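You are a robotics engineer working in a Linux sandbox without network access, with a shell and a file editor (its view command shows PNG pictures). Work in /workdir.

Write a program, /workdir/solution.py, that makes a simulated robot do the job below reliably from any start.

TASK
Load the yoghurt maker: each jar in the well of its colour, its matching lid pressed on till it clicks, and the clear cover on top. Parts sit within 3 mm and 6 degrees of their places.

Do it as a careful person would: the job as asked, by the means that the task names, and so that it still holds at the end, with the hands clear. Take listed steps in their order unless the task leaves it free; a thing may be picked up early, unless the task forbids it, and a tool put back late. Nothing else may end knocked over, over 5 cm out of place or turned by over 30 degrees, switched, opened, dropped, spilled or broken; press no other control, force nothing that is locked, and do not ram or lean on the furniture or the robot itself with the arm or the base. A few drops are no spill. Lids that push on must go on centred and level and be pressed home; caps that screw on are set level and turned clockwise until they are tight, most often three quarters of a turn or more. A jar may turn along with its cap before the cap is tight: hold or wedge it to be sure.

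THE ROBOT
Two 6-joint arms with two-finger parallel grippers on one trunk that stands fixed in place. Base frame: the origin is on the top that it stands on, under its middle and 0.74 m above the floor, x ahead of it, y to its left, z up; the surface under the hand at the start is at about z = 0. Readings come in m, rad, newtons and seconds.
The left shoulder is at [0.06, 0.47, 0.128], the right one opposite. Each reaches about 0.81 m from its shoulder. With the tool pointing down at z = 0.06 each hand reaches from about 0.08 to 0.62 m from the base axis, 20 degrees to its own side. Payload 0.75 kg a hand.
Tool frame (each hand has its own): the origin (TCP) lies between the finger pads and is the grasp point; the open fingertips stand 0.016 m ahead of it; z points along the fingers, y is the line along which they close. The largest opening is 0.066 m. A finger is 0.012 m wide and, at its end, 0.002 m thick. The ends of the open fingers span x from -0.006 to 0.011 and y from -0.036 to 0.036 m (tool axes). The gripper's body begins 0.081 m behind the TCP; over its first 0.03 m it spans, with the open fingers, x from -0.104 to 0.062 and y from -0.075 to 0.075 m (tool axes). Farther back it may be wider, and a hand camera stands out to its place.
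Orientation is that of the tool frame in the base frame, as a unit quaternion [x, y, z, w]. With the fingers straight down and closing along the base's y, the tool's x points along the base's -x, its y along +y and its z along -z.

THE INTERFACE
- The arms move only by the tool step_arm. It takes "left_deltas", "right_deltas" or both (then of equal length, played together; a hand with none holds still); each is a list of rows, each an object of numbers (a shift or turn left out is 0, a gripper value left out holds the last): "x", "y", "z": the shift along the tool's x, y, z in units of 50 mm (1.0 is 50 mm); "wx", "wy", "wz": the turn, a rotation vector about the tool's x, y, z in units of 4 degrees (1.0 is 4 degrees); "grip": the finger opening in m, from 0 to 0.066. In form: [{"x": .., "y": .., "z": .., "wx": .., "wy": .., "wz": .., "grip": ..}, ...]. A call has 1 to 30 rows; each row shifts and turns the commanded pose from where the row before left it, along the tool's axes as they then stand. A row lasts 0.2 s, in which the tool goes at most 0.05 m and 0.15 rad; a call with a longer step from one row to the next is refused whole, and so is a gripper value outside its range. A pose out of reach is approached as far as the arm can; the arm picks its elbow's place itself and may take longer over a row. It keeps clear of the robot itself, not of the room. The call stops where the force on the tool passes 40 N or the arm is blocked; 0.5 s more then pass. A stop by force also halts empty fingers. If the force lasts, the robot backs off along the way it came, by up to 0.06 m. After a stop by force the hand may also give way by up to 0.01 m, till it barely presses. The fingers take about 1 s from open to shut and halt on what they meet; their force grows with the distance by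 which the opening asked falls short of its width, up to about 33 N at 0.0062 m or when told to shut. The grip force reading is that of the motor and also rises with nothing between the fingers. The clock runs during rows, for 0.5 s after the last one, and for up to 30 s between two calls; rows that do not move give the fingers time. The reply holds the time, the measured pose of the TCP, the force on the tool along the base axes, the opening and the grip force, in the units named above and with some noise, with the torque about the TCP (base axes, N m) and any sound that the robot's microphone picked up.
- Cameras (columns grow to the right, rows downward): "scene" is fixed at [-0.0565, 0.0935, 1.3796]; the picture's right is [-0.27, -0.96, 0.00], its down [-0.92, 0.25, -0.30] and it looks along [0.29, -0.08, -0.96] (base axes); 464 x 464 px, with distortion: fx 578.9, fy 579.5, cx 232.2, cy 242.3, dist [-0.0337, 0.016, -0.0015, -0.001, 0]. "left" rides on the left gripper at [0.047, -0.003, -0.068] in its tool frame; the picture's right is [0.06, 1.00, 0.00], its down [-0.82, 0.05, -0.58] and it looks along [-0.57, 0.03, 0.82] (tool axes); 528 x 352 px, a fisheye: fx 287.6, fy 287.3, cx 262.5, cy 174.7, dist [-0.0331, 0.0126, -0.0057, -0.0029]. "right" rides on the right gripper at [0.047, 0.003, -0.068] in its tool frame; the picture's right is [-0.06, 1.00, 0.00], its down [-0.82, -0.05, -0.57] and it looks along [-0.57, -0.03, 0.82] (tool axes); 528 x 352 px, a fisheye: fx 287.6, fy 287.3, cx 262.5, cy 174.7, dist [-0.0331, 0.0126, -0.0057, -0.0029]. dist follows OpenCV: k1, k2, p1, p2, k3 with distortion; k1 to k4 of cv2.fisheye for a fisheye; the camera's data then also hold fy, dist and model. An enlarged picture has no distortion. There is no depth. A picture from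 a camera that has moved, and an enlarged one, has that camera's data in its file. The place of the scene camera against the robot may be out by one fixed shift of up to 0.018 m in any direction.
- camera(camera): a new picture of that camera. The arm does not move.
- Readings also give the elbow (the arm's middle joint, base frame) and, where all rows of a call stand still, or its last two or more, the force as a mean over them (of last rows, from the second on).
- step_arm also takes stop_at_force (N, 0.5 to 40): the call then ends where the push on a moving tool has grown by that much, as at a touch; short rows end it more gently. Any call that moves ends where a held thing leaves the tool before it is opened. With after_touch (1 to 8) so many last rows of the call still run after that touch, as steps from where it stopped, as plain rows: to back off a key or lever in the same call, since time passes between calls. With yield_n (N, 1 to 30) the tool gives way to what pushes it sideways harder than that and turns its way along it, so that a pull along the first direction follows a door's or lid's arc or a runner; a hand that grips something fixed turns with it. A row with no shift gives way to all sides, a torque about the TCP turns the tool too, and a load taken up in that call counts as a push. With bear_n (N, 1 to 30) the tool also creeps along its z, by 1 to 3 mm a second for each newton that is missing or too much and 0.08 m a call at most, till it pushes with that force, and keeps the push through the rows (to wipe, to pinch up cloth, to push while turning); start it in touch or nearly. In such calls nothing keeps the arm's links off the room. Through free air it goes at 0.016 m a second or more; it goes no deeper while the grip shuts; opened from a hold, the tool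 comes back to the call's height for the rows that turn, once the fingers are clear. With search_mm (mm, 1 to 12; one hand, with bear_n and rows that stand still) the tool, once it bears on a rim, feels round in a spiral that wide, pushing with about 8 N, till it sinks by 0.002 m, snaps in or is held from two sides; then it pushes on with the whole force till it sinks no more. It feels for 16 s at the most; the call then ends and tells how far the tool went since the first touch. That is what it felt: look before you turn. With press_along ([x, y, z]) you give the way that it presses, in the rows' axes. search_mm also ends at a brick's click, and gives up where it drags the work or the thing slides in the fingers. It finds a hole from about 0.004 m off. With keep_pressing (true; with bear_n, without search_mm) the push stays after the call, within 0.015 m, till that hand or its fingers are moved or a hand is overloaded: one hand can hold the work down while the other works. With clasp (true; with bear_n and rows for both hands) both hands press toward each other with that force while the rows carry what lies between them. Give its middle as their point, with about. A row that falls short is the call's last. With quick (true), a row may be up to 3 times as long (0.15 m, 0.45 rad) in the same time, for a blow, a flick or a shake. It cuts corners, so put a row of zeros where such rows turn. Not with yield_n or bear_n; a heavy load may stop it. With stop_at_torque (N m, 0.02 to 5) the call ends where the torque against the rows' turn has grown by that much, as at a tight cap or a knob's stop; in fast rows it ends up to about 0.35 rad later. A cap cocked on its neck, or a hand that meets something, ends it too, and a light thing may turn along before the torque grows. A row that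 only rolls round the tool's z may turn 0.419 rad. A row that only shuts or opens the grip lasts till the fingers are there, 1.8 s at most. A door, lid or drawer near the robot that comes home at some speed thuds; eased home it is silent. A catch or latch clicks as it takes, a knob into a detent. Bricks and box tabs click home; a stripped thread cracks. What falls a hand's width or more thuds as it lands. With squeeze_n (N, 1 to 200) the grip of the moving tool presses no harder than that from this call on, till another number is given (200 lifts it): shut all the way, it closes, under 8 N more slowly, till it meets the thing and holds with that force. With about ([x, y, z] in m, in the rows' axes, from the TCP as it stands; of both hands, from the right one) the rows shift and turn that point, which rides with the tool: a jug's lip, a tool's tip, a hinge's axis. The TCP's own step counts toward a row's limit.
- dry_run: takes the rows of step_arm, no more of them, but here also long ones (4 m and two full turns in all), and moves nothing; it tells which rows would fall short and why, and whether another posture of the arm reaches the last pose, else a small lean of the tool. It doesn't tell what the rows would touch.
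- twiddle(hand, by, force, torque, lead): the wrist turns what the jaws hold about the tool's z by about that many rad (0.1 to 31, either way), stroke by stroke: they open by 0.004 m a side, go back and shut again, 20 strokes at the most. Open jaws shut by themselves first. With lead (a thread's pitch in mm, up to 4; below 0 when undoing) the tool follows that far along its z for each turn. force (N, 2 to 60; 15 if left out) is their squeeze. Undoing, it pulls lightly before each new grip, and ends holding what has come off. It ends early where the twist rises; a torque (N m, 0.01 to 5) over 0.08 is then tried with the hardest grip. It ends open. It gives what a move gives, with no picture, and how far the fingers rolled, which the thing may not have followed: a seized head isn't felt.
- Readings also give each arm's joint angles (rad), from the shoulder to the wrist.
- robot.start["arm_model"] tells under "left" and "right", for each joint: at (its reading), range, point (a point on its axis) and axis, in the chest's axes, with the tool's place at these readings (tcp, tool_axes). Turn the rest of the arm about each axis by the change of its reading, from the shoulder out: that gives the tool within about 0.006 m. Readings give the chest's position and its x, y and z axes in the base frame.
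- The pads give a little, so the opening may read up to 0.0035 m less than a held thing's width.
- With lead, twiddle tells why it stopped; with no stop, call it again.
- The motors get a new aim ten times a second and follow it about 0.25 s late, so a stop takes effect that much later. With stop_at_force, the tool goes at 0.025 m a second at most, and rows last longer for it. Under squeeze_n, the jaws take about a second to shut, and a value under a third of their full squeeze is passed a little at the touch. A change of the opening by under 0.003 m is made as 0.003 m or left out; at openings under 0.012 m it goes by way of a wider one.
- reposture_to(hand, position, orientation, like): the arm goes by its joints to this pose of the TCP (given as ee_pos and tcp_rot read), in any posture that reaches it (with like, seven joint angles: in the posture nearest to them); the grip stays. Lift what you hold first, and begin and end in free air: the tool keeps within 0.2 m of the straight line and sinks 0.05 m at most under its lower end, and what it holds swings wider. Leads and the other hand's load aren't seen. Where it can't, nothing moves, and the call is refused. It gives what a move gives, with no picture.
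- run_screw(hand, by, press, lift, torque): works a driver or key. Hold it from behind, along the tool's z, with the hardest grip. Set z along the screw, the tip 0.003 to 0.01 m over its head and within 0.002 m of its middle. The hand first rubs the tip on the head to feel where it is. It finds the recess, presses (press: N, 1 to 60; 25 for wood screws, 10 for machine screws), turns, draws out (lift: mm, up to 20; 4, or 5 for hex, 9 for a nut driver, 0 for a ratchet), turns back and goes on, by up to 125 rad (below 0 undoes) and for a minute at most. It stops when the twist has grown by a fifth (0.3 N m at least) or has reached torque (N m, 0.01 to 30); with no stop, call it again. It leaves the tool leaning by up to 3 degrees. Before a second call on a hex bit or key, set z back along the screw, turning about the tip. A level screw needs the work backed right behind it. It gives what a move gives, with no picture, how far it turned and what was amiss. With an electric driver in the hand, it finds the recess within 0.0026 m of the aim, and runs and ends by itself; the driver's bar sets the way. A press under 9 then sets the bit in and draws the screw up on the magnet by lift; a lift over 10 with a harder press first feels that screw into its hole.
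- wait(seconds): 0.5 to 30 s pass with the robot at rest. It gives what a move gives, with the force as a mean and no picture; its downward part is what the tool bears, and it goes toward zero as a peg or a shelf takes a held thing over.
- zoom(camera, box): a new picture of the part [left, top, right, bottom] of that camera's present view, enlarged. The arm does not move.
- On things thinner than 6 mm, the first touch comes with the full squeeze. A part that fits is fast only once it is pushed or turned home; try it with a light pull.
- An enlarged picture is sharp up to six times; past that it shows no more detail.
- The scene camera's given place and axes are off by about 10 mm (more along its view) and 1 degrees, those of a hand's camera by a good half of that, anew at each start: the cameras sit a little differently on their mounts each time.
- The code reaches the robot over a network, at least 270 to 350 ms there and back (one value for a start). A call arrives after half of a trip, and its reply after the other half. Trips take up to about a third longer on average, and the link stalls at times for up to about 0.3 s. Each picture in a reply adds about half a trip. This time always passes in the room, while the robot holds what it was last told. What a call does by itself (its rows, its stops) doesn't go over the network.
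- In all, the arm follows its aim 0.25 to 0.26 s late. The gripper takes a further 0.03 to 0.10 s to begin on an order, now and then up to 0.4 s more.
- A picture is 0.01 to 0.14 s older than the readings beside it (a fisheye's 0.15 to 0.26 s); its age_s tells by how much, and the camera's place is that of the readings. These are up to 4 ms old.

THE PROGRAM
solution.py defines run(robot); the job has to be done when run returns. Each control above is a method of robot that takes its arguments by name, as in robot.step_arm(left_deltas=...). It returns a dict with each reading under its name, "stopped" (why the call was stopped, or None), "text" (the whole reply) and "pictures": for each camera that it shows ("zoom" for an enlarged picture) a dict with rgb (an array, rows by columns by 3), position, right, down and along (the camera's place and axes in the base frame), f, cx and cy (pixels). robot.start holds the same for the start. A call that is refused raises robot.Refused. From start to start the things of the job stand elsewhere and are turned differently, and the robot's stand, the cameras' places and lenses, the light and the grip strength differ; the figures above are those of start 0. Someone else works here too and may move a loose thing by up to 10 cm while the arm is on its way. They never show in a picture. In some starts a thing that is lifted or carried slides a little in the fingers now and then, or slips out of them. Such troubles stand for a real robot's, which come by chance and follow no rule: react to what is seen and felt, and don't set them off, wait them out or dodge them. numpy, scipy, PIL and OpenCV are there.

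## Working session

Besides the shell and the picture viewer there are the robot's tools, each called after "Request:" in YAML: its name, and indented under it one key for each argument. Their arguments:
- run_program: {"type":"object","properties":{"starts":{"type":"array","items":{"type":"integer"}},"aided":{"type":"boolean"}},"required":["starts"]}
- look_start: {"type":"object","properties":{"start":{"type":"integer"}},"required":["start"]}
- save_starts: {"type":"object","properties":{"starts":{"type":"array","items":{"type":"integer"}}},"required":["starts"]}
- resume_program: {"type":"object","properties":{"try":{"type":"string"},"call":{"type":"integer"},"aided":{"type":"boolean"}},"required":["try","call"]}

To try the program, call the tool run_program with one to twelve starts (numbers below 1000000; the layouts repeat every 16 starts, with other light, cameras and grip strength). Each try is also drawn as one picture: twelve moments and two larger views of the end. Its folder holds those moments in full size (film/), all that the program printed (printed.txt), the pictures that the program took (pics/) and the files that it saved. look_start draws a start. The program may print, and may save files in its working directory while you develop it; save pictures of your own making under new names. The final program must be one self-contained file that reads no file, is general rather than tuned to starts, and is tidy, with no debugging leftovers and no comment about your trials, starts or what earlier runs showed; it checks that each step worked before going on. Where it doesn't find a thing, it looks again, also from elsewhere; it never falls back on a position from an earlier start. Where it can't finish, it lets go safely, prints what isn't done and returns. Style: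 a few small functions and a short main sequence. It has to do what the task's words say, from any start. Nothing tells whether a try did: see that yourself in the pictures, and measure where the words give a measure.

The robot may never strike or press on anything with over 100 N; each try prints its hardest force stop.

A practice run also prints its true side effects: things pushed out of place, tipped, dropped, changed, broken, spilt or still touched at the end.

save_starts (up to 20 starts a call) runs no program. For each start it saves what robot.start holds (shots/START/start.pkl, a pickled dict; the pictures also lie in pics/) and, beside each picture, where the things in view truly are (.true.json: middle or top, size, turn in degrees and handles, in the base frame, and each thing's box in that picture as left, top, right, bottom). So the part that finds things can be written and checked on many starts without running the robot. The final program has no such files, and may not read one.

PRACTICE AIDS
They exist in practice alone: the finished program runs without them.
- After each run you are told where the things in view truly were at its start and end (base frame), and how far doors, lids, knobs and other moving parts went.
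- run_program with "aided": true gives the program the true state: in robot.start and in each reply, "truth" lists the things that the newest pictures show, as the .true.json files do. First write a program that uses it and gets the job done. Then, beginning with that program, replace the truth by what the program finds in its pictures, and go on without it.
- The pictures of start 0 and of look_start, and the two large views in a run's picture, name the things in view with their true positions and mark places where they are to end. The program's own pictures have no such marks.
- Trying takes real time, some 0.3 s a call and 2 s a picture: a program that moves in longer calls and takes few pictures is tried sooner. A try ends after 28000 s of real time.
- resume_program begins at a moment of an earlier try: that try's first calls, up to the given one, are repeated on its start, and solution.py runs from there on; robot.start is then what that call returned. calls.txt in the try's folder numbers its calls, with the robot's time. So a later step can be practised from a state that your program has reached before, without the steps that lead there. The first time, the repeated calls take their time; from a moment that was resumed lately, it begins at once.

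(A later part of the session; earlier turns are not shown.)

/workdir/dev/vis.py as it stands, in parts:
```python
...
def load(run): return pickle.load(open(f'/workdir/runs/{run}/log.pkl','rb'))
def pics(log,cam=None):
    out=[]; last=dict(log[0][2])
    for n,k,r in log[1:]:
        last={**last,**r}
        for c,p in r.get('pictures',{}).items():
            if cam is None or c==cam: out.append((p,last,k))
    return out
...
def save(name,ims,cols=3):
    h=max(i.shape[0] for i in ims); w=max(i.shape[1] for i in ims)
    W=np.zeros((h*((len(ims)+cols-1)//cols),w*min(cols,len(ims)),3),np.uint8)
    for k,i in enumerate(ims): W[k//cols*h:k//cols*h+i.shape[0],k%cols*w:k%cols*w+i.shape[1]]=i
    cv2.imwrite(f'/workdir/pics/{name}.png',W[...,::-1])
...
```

View /workdir/pics/m.png

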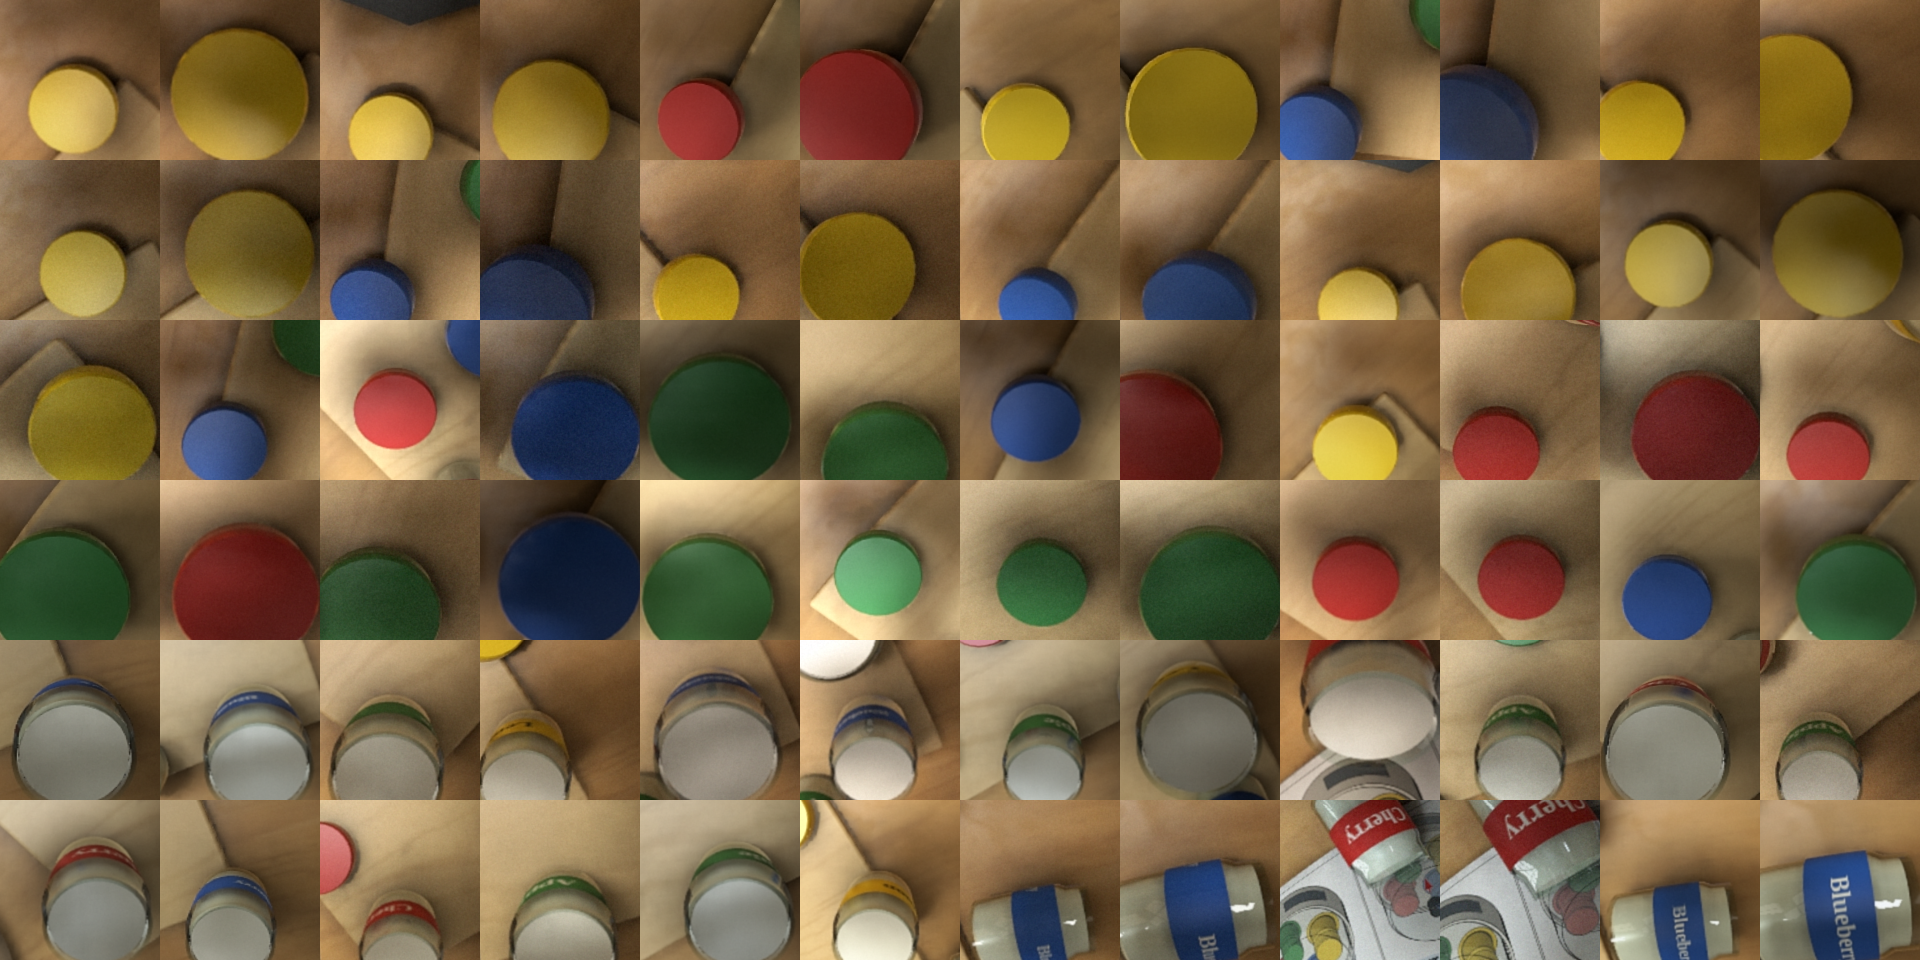

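View /workdir/pics/m2.png

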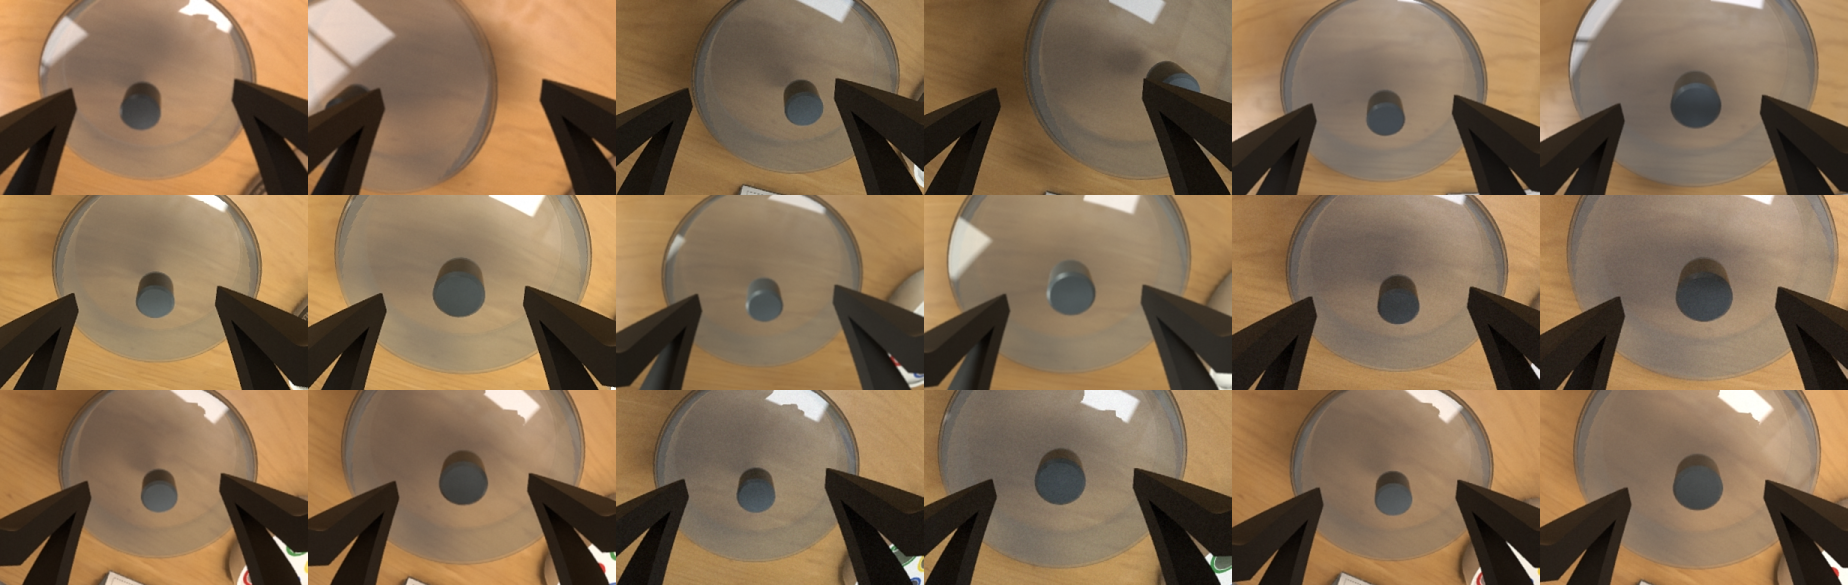

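```bash
cd /workdir && ls && cat dev/base.py && cat dev/vis.py && cat dev/kin.py && ls runs
```

```text
dev
pics
runs
shots
solution.py
start0
import numpy as np, pickle, time
from scipy.spatial.transform import Rotation as Rot
DOWN = np.diag([-1.,1,-1])
class Logger:
    def __init__(s,robot):
        s.r=robot; s.start=robot.start; s.Refused=robot.Refused; s.log=[('start',{},robot.start)]; s.last=dict(robot.start)
    def __getattr__(s,n):
        f=getattr(s.r,n)
        def g(**k):
            r=f(**k); s.log.append((n,k,r)); s.last.update(r); return r
        return g
    def save(s): pickle.dump(s.log,open('log.pkl','wb'))
def pose(r,h): return np.array(r[h+'_ee_pos']), Rot.from_quat(r[h+'_tcp_rot']).as_matrix()
def ori(yaw=0,tilt=0): return Rot.from_euler('ZY',[yaw,-tilt],degrees=True).as_matrix()@DOWN
def rows(p0,R0,p1,R1,step=0.03,turn=0.12,grip=None):
    w=Rot.from_matrix(R0.T@R1).as_rotvec()
    n=int(max(1,np.ceil(np.linalg.norm(p1-p0)/step),np.ceil(np.linalg.norm(w)/turn)))
    out=[];R=R0
    for i in range(n):
        d=R.T@(p1-p0)/n/0.05; a=np.degrees(w/n)/4
        row=dict(x=d[0],y=d[1],z=d[2],wx=a[0],wy=a[1],wz=a[2])
        row={k:float(v) for k,v in row.items()}
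        if grip is not None: row['grip']=grip
        out.append(row); R=R@Rot.from_rotvec(w/n).as_matrix()
    return out
def go(robot,h,p,R=DOWN,n=1,say=True,step=0.03,**k):
    p=np.array(p,float)
    for i in range(n):
        r=robot.step_arm(**{h+'_deltas':rows(*pose(robot.last,h),p,R,step=step)},**k)
        q,Q=pose(r,h)
        if say: print('go' if i==0 else '  ',h,p.round(3),'err mm',((q-p)*1000).round(1),'deg',np.degrees(Rot.from_matrix(Q@R.T).as_rotvec()).round(1),'F',r[h+'_force'],r['stopped'] or '', r.get('sound',''))
    return r
def grip(robot,h,w,**k):
    r=robot.step_arm(**{h+'_deltas':[{'grip':w}]},**k); print('grip',w,r[h+'_grip_width'],r[h+'_finger_force'],r[h+'_ee_pos'],r['stopped'] or ''); return r
def run(robot):
    robot=Logger(robot)
    try: main(robot)
    finally: robot.save()
def truth(robot,name):
    t=[t for t in robot.last['truth'] if name in t['name']]
    return t[0] if t else None
def tpos(robot,name):
    robot.camera(camera='scene'); t=truth(robot,name); return np.array(t['centre'])
def zoomat(robot,X,size):
    p=robot.start['pictures']['scene']; d=np.array(X)-p['position']; z=d@p['along']
    u=p['cx']+p['f']*(d@p['right'])/z; v=p['cy']+p['f']*(d@p['down'])/z; h=size/2*p['f']/z
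    return robot.zoom(camera='scene',box=[float(x) for x in (max(0,u-h),max(0,v-h),min(464,u+h),min(464,v+h))])
import numpy as np, cv2, pickle
from scipy.spatial.transform import Rotation as Rot
from scipy.ndimage import map_coordinates
from scipy.optimize import least_squares
def camR(p): 
    u,_,v=np.linalg.svd(np.array([p['right'],p['down'],p['along']]).T); return u@v
def proj(p,X):
    """X in camera frame"""
    x,y,z=X[...,0],X[...,1],np.maximum(X[...,2],1e-4)
    x,y=x/z,y/z; r2=x*x+y*y
    m=p.get('model'); d=p.get('dist')
    if m=='fisheye':
        r=np.sqrt(r2)+1e-12; t=np.arctan(r); s=t*(1+d[0]*t**2+d[1]*t**4+d[2]*t**6+d[3]*t**8)/r; x,y=x*s,y*s
    elif m=='radial':
        s=1+d[0]*r2+d[1]*r2**2+d[4]*r2**3
        x,y=x*s+2*d[2]*x*y+d[3]*(r2+2*x*x),y*s+d[2]*(r2+2*y*y)+2*d[3]*x*y
    return np.stack([p['f']*x+p['cx'],p.get('fy',p['f'])*y+p['cy']],-1)
def wproj(p,X): return proj(p,(X-p['position'])@camR(p))
def circ(c,r,n=90):
    a=np.linspace(0,2*np.pi,n,endpoint=False)
    d=np.stack([np.cos(a),np.sin(a),0*a],1)
    return np.array(c)+r*d, np.stack([-np.sin(a),np.cos(a),0*a],1), d
def sample(img,uv):
    return cv2.remap(img,uv[...,0].astype(np.float32),uv[...,1].astype(np.float32),cv2.INTER_LINEAR,borderMode=cv2.BORDER_CONSTANT,borderValue=(np.nan,)*4)
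def load(run): return pickle.load(open(f'/workdir/runs/{run}/log.pkl','rb'))
def pics(log,cam=None):
    out=[]; last=dict(log[0][2])
    for n,k,r in log[1:]:
        last={**last,**r}
        for c,p in r.get('pictures',{}).items():
            if cam is None or c==cam: out.append((p,last,k))
    return out
def draw(p,uvs,s=2,cols=((255,0,255),(0,255,255),(0,255,0),(255,128,0))):
    im=cv2.resize(p['rgb'],None,fx=s,fy=s,interpolation=cv2.INTER_CUBIC)
    for i,uv in enumerate(uvs):
        for u,v in uv:
            if np.isfinite(u) and abs(u)<5000 and abs(v)<5000: cv2.circle(im,(int(round((u+.5)*s-.5)),int(round((v+.5)*s-.5))),1,cols[i%len(cols)],-1)
    return im
def save(name,ims,cols=3):
    h=max(i.shape[0] for i in ims); w=max(i.shape[1] for i in ims)
    W=np.zeros((h*((len(ims)+cols-1)//cols),w*min(cols,len(ims)),3),np.uint8)
    for k,i in enumerate(ims): W[k//cols*h:k//cols*h+i.shape[0],k%cols*w:k%cols*w+i.shape[1]]=i
    cv2.imwrite(f'/workdir/pics/{name}.png',W[...,::-1])
def chroma(rgb):
    f=rgb.astype('f4')+8
    return f/f.sum(2,keepdims=True)
def rt(v): 
    return Rot.from_rotvec(v[3:6]).as_matrix(), np.array(v[:3])
def sat(rgb):
    f=rgb.astype('f4'); return ((f.max(2)-f.min(2))/(f.max(2)+10)).astype('f4')
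def edges(p,img,X,T,N,reach,sign):
    """X,T(angent),N(outward) in camera frame; returns uv target, normal, strength"""
    uv=proj(p,X); t=proj(p,X+T*1e-4)-uv; t/=np.linalg.norm(t,axis=1,keepdims=True)
    n=np.stack([t[:,1],-t[:,0]],1); n*=np.sign(((proj(p,X+N*1e-4)-uv)*n).sum(1))[:,None]
    s=np.arange(-reach-2,reach+2.01,.25)
    prof=sample(img,uv[:,None]+n[:,None]*s[None,:,None])
    g=(prof[:,8:]-prof[:,:-8])*sign; s=s[4:-4]
    g=np.nan_to_num(g,nan=-1)
    k=g.argmax(1); i=np.arange(len(k))
    # centroid around the peak
    w=np.clip(g-.6*g[i,k][:,None],0,None)*(abs(np.arange(len(s))[None]-k[:,None])<8)
    off=(w*s).sum(1)/(w.sum(1)+1e-9)
    return uv+n*off[:,None],n,g[i,k]*np.isfinite(prof).all(1)
def unproj(p,uv):
    uv=np.array(uv,float); x=(uv[...,0]-p['cx'])/p['f']; y=(uv[...,1]-p['cy'])/p.get('fy',p['f'])
    if p.get('model')=='fisheye':
        d=p['dist']; rd=np.hypot(x,y)+1e-12; t=rd.copy()
        for _ in range(8): t=rd/(1+d[0]*t**2+d[1]*t**4+d[2]*t**6+d[3]*t**8)
        x,y=x*np.tan(t)/rd,y*np.tan(t)/rd
    v=np.stack([x,y,np.ones_like(x)],-1); return v/np.linalg.norm(v,axis=-1,keepdims=True)
def mount(p,r,h):
    Rt=Rot.from_quat(r[h+'_tcp_rot']).as_matrix(); return Rt.T@camR(p), Rt.T@(p['position']-r[h+'_ee_pos'])
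from vis import *
def fk(M,q):
    R=np.eye(3);t=np.zeros(3)
    for a,p,d in zip(M['axis'],M['point'],np.array(q)-M['at']):
        D=Rot.from_rotvec(np.array(a)*d).as_matrix(); p=np.array(p)
        t=t+R@(p-D@p); R=R@D
    return R@M['tcp']+t+[0,0,.128], R@np.array(M['tool_axes']).T
def ik(M,p,R,q0):
    def res(x):
        q=np.insert(x,2,0); P,Q=fk(M,q); return np.r_[P-p,.2*Rot.from_matrix(Q@R.T).as_rotvec()]
    return np.insert(least_squares(res,np.delete(q0,2)).x,2,0)
def cmds(log,h):
    r=log[0][2]; p=np.array(r[h+'_ee_pos']); R=Rot.from_quat(r[h+'_tcp_rot']).as_matrix(); out=[]
    for n,k,r in log[1:]:
        if n!='step_arm': continue
        for w in k.get(h+'_deltas',[]):
            p=p+R@np.array([w.get(c,0) for c in 'xyz'])*.05; R=R@Rot.from_rotvec(np.radians(4*np.array([w.get('w'+c,0) for c in 'xyz']))).as_matrix()
        out.append((p,R,r))
    return out
if __name__=='__main__':
    import sys
    log=load(sys.argv[1]); h=sys.argv[2]; M=log[0][2]['arm_model'][h]
    C=[];Q=[]
    for p,R,r in cmds(log,h):
        q=np.array(r[h+'_joint angles']); C.append(ik(M,p,R,q)); 
        Q.append(ik(M,np.array(r[h+'_ee_pos']),Rot.from_quat(r[h+'_tcp_rot']).as_matrix(),q))
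    C=np.array(C)[:,[0,1,3,4,5,6]];Q=np.array(Q)[:,[0,1,3,4,5,6]]
    np.set_printoptions(linewidth=200,suppress=True)
    a,b=int(sys.argv[3]),int(sys.argv[4])
    for i in range(a,min(b,len(C))): print(i,'dC',' '.join('%6.0f'%x for x in (C[i]-C[i-1])*1e3),'| dQ',' '.join('%6.0f'%x for x in (Q[i]-Q[i-1])*1e3),'| C-Q',' '.join('%5.1f'%x for x in (C[i]-Q[i])*1e3))
002_start1
003_start0
004_start0
004_start2
005_start7
008_start6
009_start17
009_start18
009_start21
009_start25
009_start28
009_start29
009_start30
009_start43
009_start46
009_start47
009_start49
009_start51
```

```bash
cd /workdir && cat dev/e5.py && cat dev/e4.py && cat dev/a2.py
```

```text
def main(robot):
    T={}
    def shot(h):
        robot.camera(camera=h)
        for t in robot.last['truth']: T[t['name']]=t
    def both(pl,pr):
        a=[(*pose(robot.last,h),np.array(p),DOWN) for h,p in (('left',pl),('right',pr))]
        rs=[rows(*x,step=.045) for x in a]; n=max(map(len,rs))
        robot.step_arm(left_deltas=rs[0]+[{}]*(n-len(rs[0])),right_deltas=rs[1]+[{}]*(n-len(rs[1])))
    both(*[[*robot.last[h+'_ee_pos'][:2],.3] for h in ('left','right')])
    for x in (.38,.24,.10):
        both((x,.23,.3),(x,-.23,.3)); shot('left'); shot('right')
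    both((.25,.3,.25),(.25,-.35,.25))
    for n,t in list(T.items()):
        if 'jar' in n or 'cover' in n:
            h='right' if 'cover' in n else 'left'
            c=np.array(t['centre']); d=c[:2]-(.06,.47 if h=='left' else -.47); r=np.hypot(*d); yaw=np.degrees(np.arctan2(d[1],d[0]))
            tilt=float(np.clip((r-.52)*280,0,25)); R=ori(yaw,tilt); top=t['foot_top_z'][1]
            u=np.array([*d/r,0])
            go(robot,h,(c[0],c[1],.18)-.03*u,R,say=False,step=.045)
            go(robot,h,(c[0],c[1],max(top+.06,.11))-.03*u,R,say=False); shot(h)
            go(robot,h,(c[0],c[1],top+.035),R,say=False); shot(h)
            go(robot,h,(c[0],c[1],.17)-.03*u,R,say=False)
ANG=dict(red=45,blue=135,yellow=-135,green=-45)
def main(robot):
    h='left'; G=lambda p,R=DOWN,n=2,**k: go(robot,h,p,R,n=n,say=False,**k)
    P=lambda: pose(robot.last,h)[0]
    def T(name):
        robot.camera(camera=h); return np.array(truth(robot,name)['centre'])
    robot.camera(camera='scene'); m=truth(robot,'maker')
    well=lambda c: np.array(m['centre'])*[1,1,0]+.056*np.array([np.cos(np.radians(m['yaw']+ANG[c])),np.sin(np.radians(m['yaw']+ANG[c])),0])
    R=ori(-45)
    j=tpos(robot,'lemon'); l=tpos(robot,'yellow jar lid'); w=well('yellow'); print(w)
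    G(j+(0,0,.1),R); G(j+(0,0,.024),R,n=3); grip(robot,h,0.0); G(j+(0,0,.11),R); off=P()-T('lemon')
    G(w+(0,0,.15)+off,R); off=P()-T('lemon')
    def trial(name,z,d,depth,**k):
        goal=w+(d[0]/1000,d[1]/1000,z)
        G(goal+off+(0,0,.004),R,n=1)
        o=P()-T(name); G(goal+o,R,n=4); a=T(name); p0=P()
        rs=rows(*pose(robot.last,h),p0-(0,0,depth),pose(robot.last,h)[1],step=.002)
        r=robot.step_arm(left_deltas=rs,**k); b=T(name)
        print(name[:5],'from',((a-w)*1000).round(1),'to',((b-w)*1000).round(1),'tilt',truth(robot,name)['tilt'],'hand',((P()-p0)*1000).round(1),r['left_force'],(r['stopped'] or '')[:18],[x for x in r['text'].split('\n') if 'sound' in x or 'click' in x])
    for d in [(0,0),(2,0),(0,2),(-3,0),(0,-3),(4,0),(0,5),(-5,0)]:
        trial('lemon',.036+.05,d,.025,stop_at_force=20)
        G(P()+(0,0,.03),R,n=1)
    trial('lemon',.036+.05,(0,0),.055,stop_at_force=15)
    grip(robot,h,.064); T('lemon'); G(P()+(0,0,.04),R); w=T('lemon')*[1,1,0]; print(truth(robot,'lemon'))
    G(P()+(0,0,.04),R); G(l+(0,0,.14),R); G(l+(0,0,.03),R); go(robot,h,l,R,step=.005,stop_at_force=8,say=False); G(P()+(0,0,.003),R); grip(robot,h,0.0)
    G(l+(0,0,.12),R); off=P()-T('yellow jar lid'); G(w+(0,0,.13)+off,R); off=P()-T('yellow jar lid')
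    for d in [(5,0),(0,4),(-3,0),(0,-2),(0,0)]:
        trial('yellow jar lid',.008+.083,d,.03,stop_at_force=30)
        r=robot.zoom(camera=h,box=[150,0,380,230])
        G(P()+(0,0,.03),R,n=1); print('   lifted: lid',T('yellow jar lid'),'jar',truth(robot,'lemon'))
    grip(robot,h,.064);G(P()+(0,0,.05),R); T('lemon')
from vis import *
import sys
def model(zd=.044,ro=.033,rw=.056):
    P=[circ((rw*np.cos(a),rw*np.sin(a),zd),ro,60) for a in np.radians([45,135,225,315])]+[circ((0,0,.05),.1,120)]
    return [np.concatenate(x) for x in zip(*P)]
def fit(p,Rm,tm):
    S=sat(p['rgb']); S[p['rgb'].max(2)<62]=np.nan
    S=cv2.GaussianBlur(S,(0,0),.7)
    Rc=camR(p); R=Rc.T@Rm; t=Rc.T@(tm-p['position'])
    X,T,N=model(); sign=np.r_[-np.ones(240),np.ones(120)][:,None]
    # coarse
    best=None
    I=np.nan_to_num(S,nan=.3)
    for a in np.radians(np.arange(-8,8.1,.5)):
      for b in np.radians(np.arange(-8,8.1,.5)):
        D=Rot.from_rotvec([a,b,0]).as_matrix()
        f=lambda Y:np.nan_to_num(sample(I,proj(p,(Y@R.T+t)@D.T)[None]),nan=.3)[0]
        sc=((f(X+N*.003)-f(X-N*.003))*sign[:,0]).sum()
        if best is None or sc>best[0]: best=(sc,D)
    R,t=best[1]@R,best[1]@t
    for reach in (8,6,4,3,2,2):
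        q,n,g=edges(p,S,X@R.T+t,T@R.T,N@R.T,reach,sign); ok=g>.12
        def res(v):
            dR,dt=rt(v); return ((proj(p,X[ok]@(dR@R).T+t+dt)-q[ok])*n[ok]).sum(1)
        o=least_squares(res,np.zeros(6),loss='cauchy',f_scale=reach/4,x_scale=[.001]*3+[.01]*3)
        dR,dt=rt(o.x); R,t=dR@R,t+dt
    return R,t,q,n,ok,np.median(abs(o.fun))
if __name__=='__main__':
  for run in sys.argv[1:]:
    log=load(run); m=[t for t in log[0][2]['truth'] if t['name']=='yoghurt maker'][0]
    Rm=Rot.from_euler('z',m['yaw'],degrees=True).as_matrix(); tm=np.array([*m['centre'][:2],0])
    ims=[];data=[]
    for p,r,k in pics(log,'right'):
        R,t,q,n,ok,e=fit(p,Rm,tm); data.append((p,R,t,q,n,ok,r))
        Rc=Rm@R.T; pc=tm-Rc@t
        Rt=Rot.from_quat(r['right_tcp_rot']).as_matrix(); pt=np.array(r['right_ee_pos'])
        D=Rc@camR(p).T; tcp=pc+D@(pt-p['position'])
        print(pt.round(3),'tcp err',((tcp-pt)*1000).round(1),'rot base',np.degrees(Rot.from_matrix(D).as_rotvec()).round(1),'tool',(Rt.T@np.degrees(Rot.from_matrix(D).as_rotvec())).round(1),ok.sum(),round(e,2),np.round(r['right_joint angles'],2)[[0,1,3,4,5,6]])
        ims.append(draw(p,[proj(p,model()[0]@R.T+t),q[ok]],1))
    save('m',ims[:12],4)
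    pickle.dump(data,open(f'/tmp/{run}.pkl','wb'))
```

```bash
cd /workdir/dev && cat > /tmp/s1.py <<'E'
import sys; sys.path.insert(0,'/workdir/dev')
from vis import *
for run in sys.argv[1:]:
    log=load(run); P=pics(log)
    ims=[p['rgb'] for p,r,k in P[:6]]
    save('s_'+run,[ims[i] for i in (0,1,2,3,4,5)],2)
    print([ (t['name'],t['centre'],t.get('tilt')) for t in P[0][1]['truth']])
    print(P[0][1]['truth'][0]); print(P[0][0].keys())
E
python3 /tmp/s1.py 009_start18 009_start21
```

```text
[('yoghurt maker', [0.187, -0.111, 0.025], 0), ('cherry yoghurt jar', [0.217, 0.079, 0.046], 0), ('blueberry yoghurt jar', [0.337, 0.366, 0.025], 90), ('lemon yoghurt jar', [0.222, 0.301, 0.046], 0), ('apple yoghurt jar', [0.322, 0.076, 0.046], 0), ('clear cover', [0.249, -0.382, 0.041], 0), ('red jar lid', [0.239, 0.19, 0.018], 0), ('blue jar lid', [0.118, 0.106, 0.018], 0), ('yellow jar lid', [0.119, 0.302, 0.015], 17), ('green jar lid', [0.154, 0.188, 0.018], 0), ('yoghurt leaflet', [0.51, -0.138, 0.133], 0), ('light switch rocker', [0.635, 0.4, 0.353], None), ('yoghurt board', [0.237, 0.186, 0.005], 0)]
{'name': 'yoghurt maker', 'centre': [0.187, -0.111, 0.025], 'size': [0.2, 0.2, 0.05], 'yaw': -9.0, 'tilt': 0, 'foot_top_z': [0.0, 0.05]}
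dict_keys(['position', 'right', 'down', 'along', 'f', 'cx', 'cy', 'fy', 'dist', 'model', 'age_s', 'rgb'])
[('yoghurt maker', [0.292, -0.085, 0.025], 0), ('cherry yoghurt jar', [0.503, 0.055, 0.04], 48), ('blueberry yoghurt jar', [0.433, 0.299, 0.046], 0), ('lemon yoghurt jar', [0.345, 0.258, 0.046], 0), ('apple yoghurt jar', [0.443, 0.143, 0.046], 0), ('clear cover', [0.348, -0.413, 0.041], 0), ('red jar lid', [0.341, 0.192, 0.018], 0), ('blue jar lid', [0.243, 0.087, 0.018], 0), ('yellow jar lid', [0.259, 0.286, 0.018], 0), ('green jar lid', [0.269, 0.167, 0.018], 0), ('yoghurt board', [0.345, 0.175, 0.005], 0), ('yoghurt leaflet', [0.616, -0.085, 0.133], 0), ('light switch rocker', [0.735, 0.4, 0.353], None)]
{'name': 'yoghurt maker', 'centre': [0.292, -0.085, 0.025], 'size': [0.2, 0.2, 0.05], 'yaw': -93.0, 'tilt': 0, 'foot_top_z': [0.0, 0.05]}
dict_keys(['position', 'right', 'down', 'along', 'f', 'cx', 'cy', 'fy', 'dist', 'model', 'age_s', 'rgb'])
```

View /workdir/pics/s_009_start18.png

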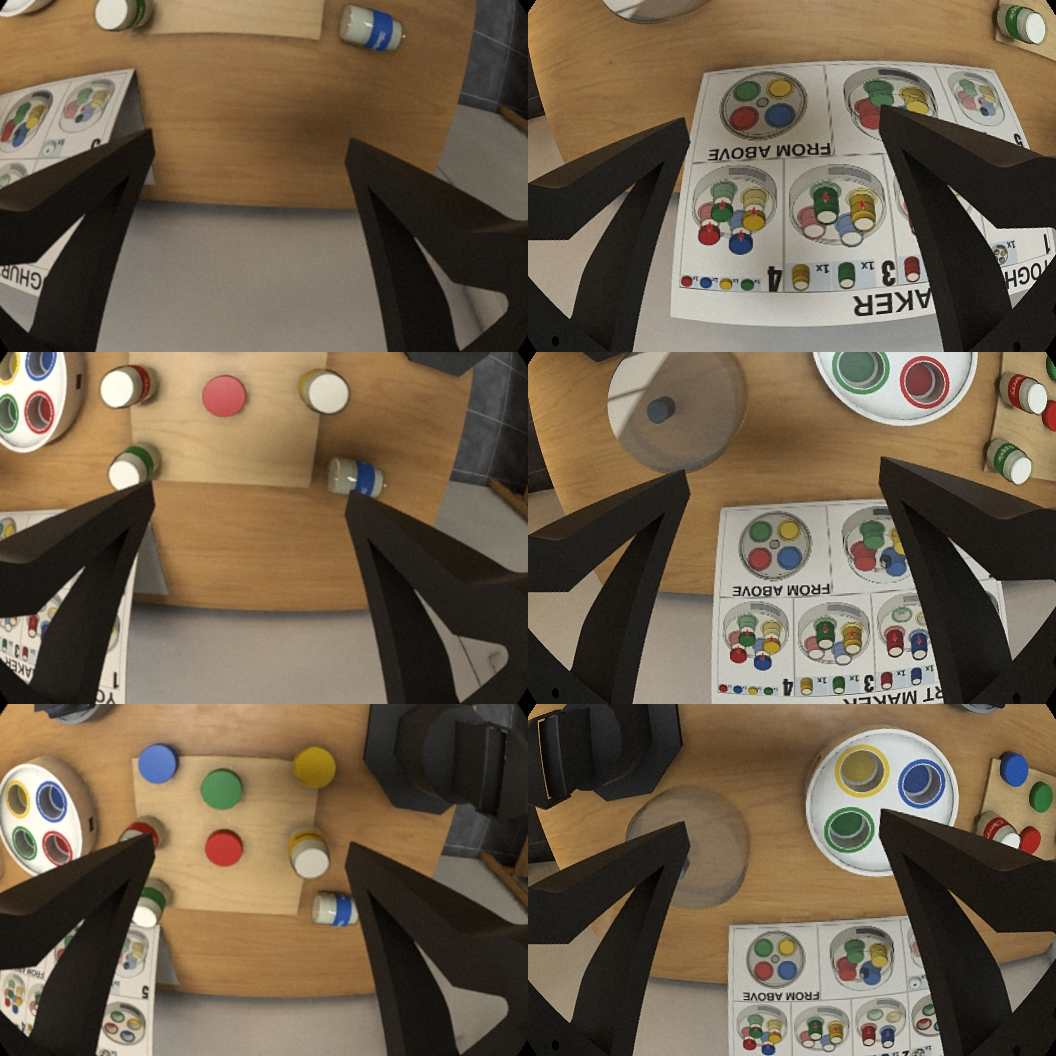

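View /workdir/pics/s_009_start21.png

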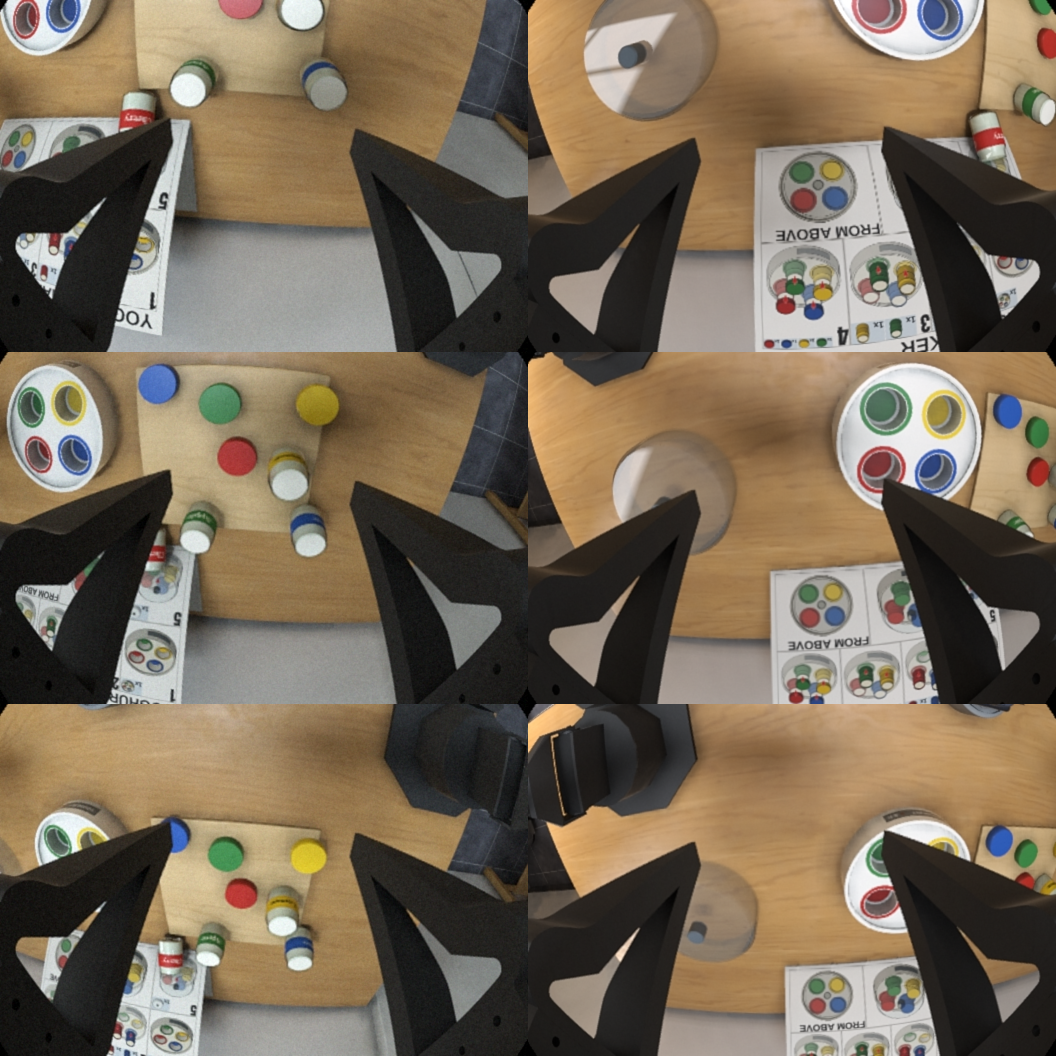

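```bash
cd /workdir/dev && cat > /tmp/s2.py <<'E'
import sys; sys.path.insert(0,'/workdir/dev')
from vis import *
for run in sys.argv[1:]:
    log=load(run); P=pics(log)
    ims=[p['rgb'][:260,60:470] for p,r,k in P[6:]]
    save('h_'+run,ims,4)
E
python3 /tmp/s2.py 009_start18 009_start21
```

```text
(no output)
```

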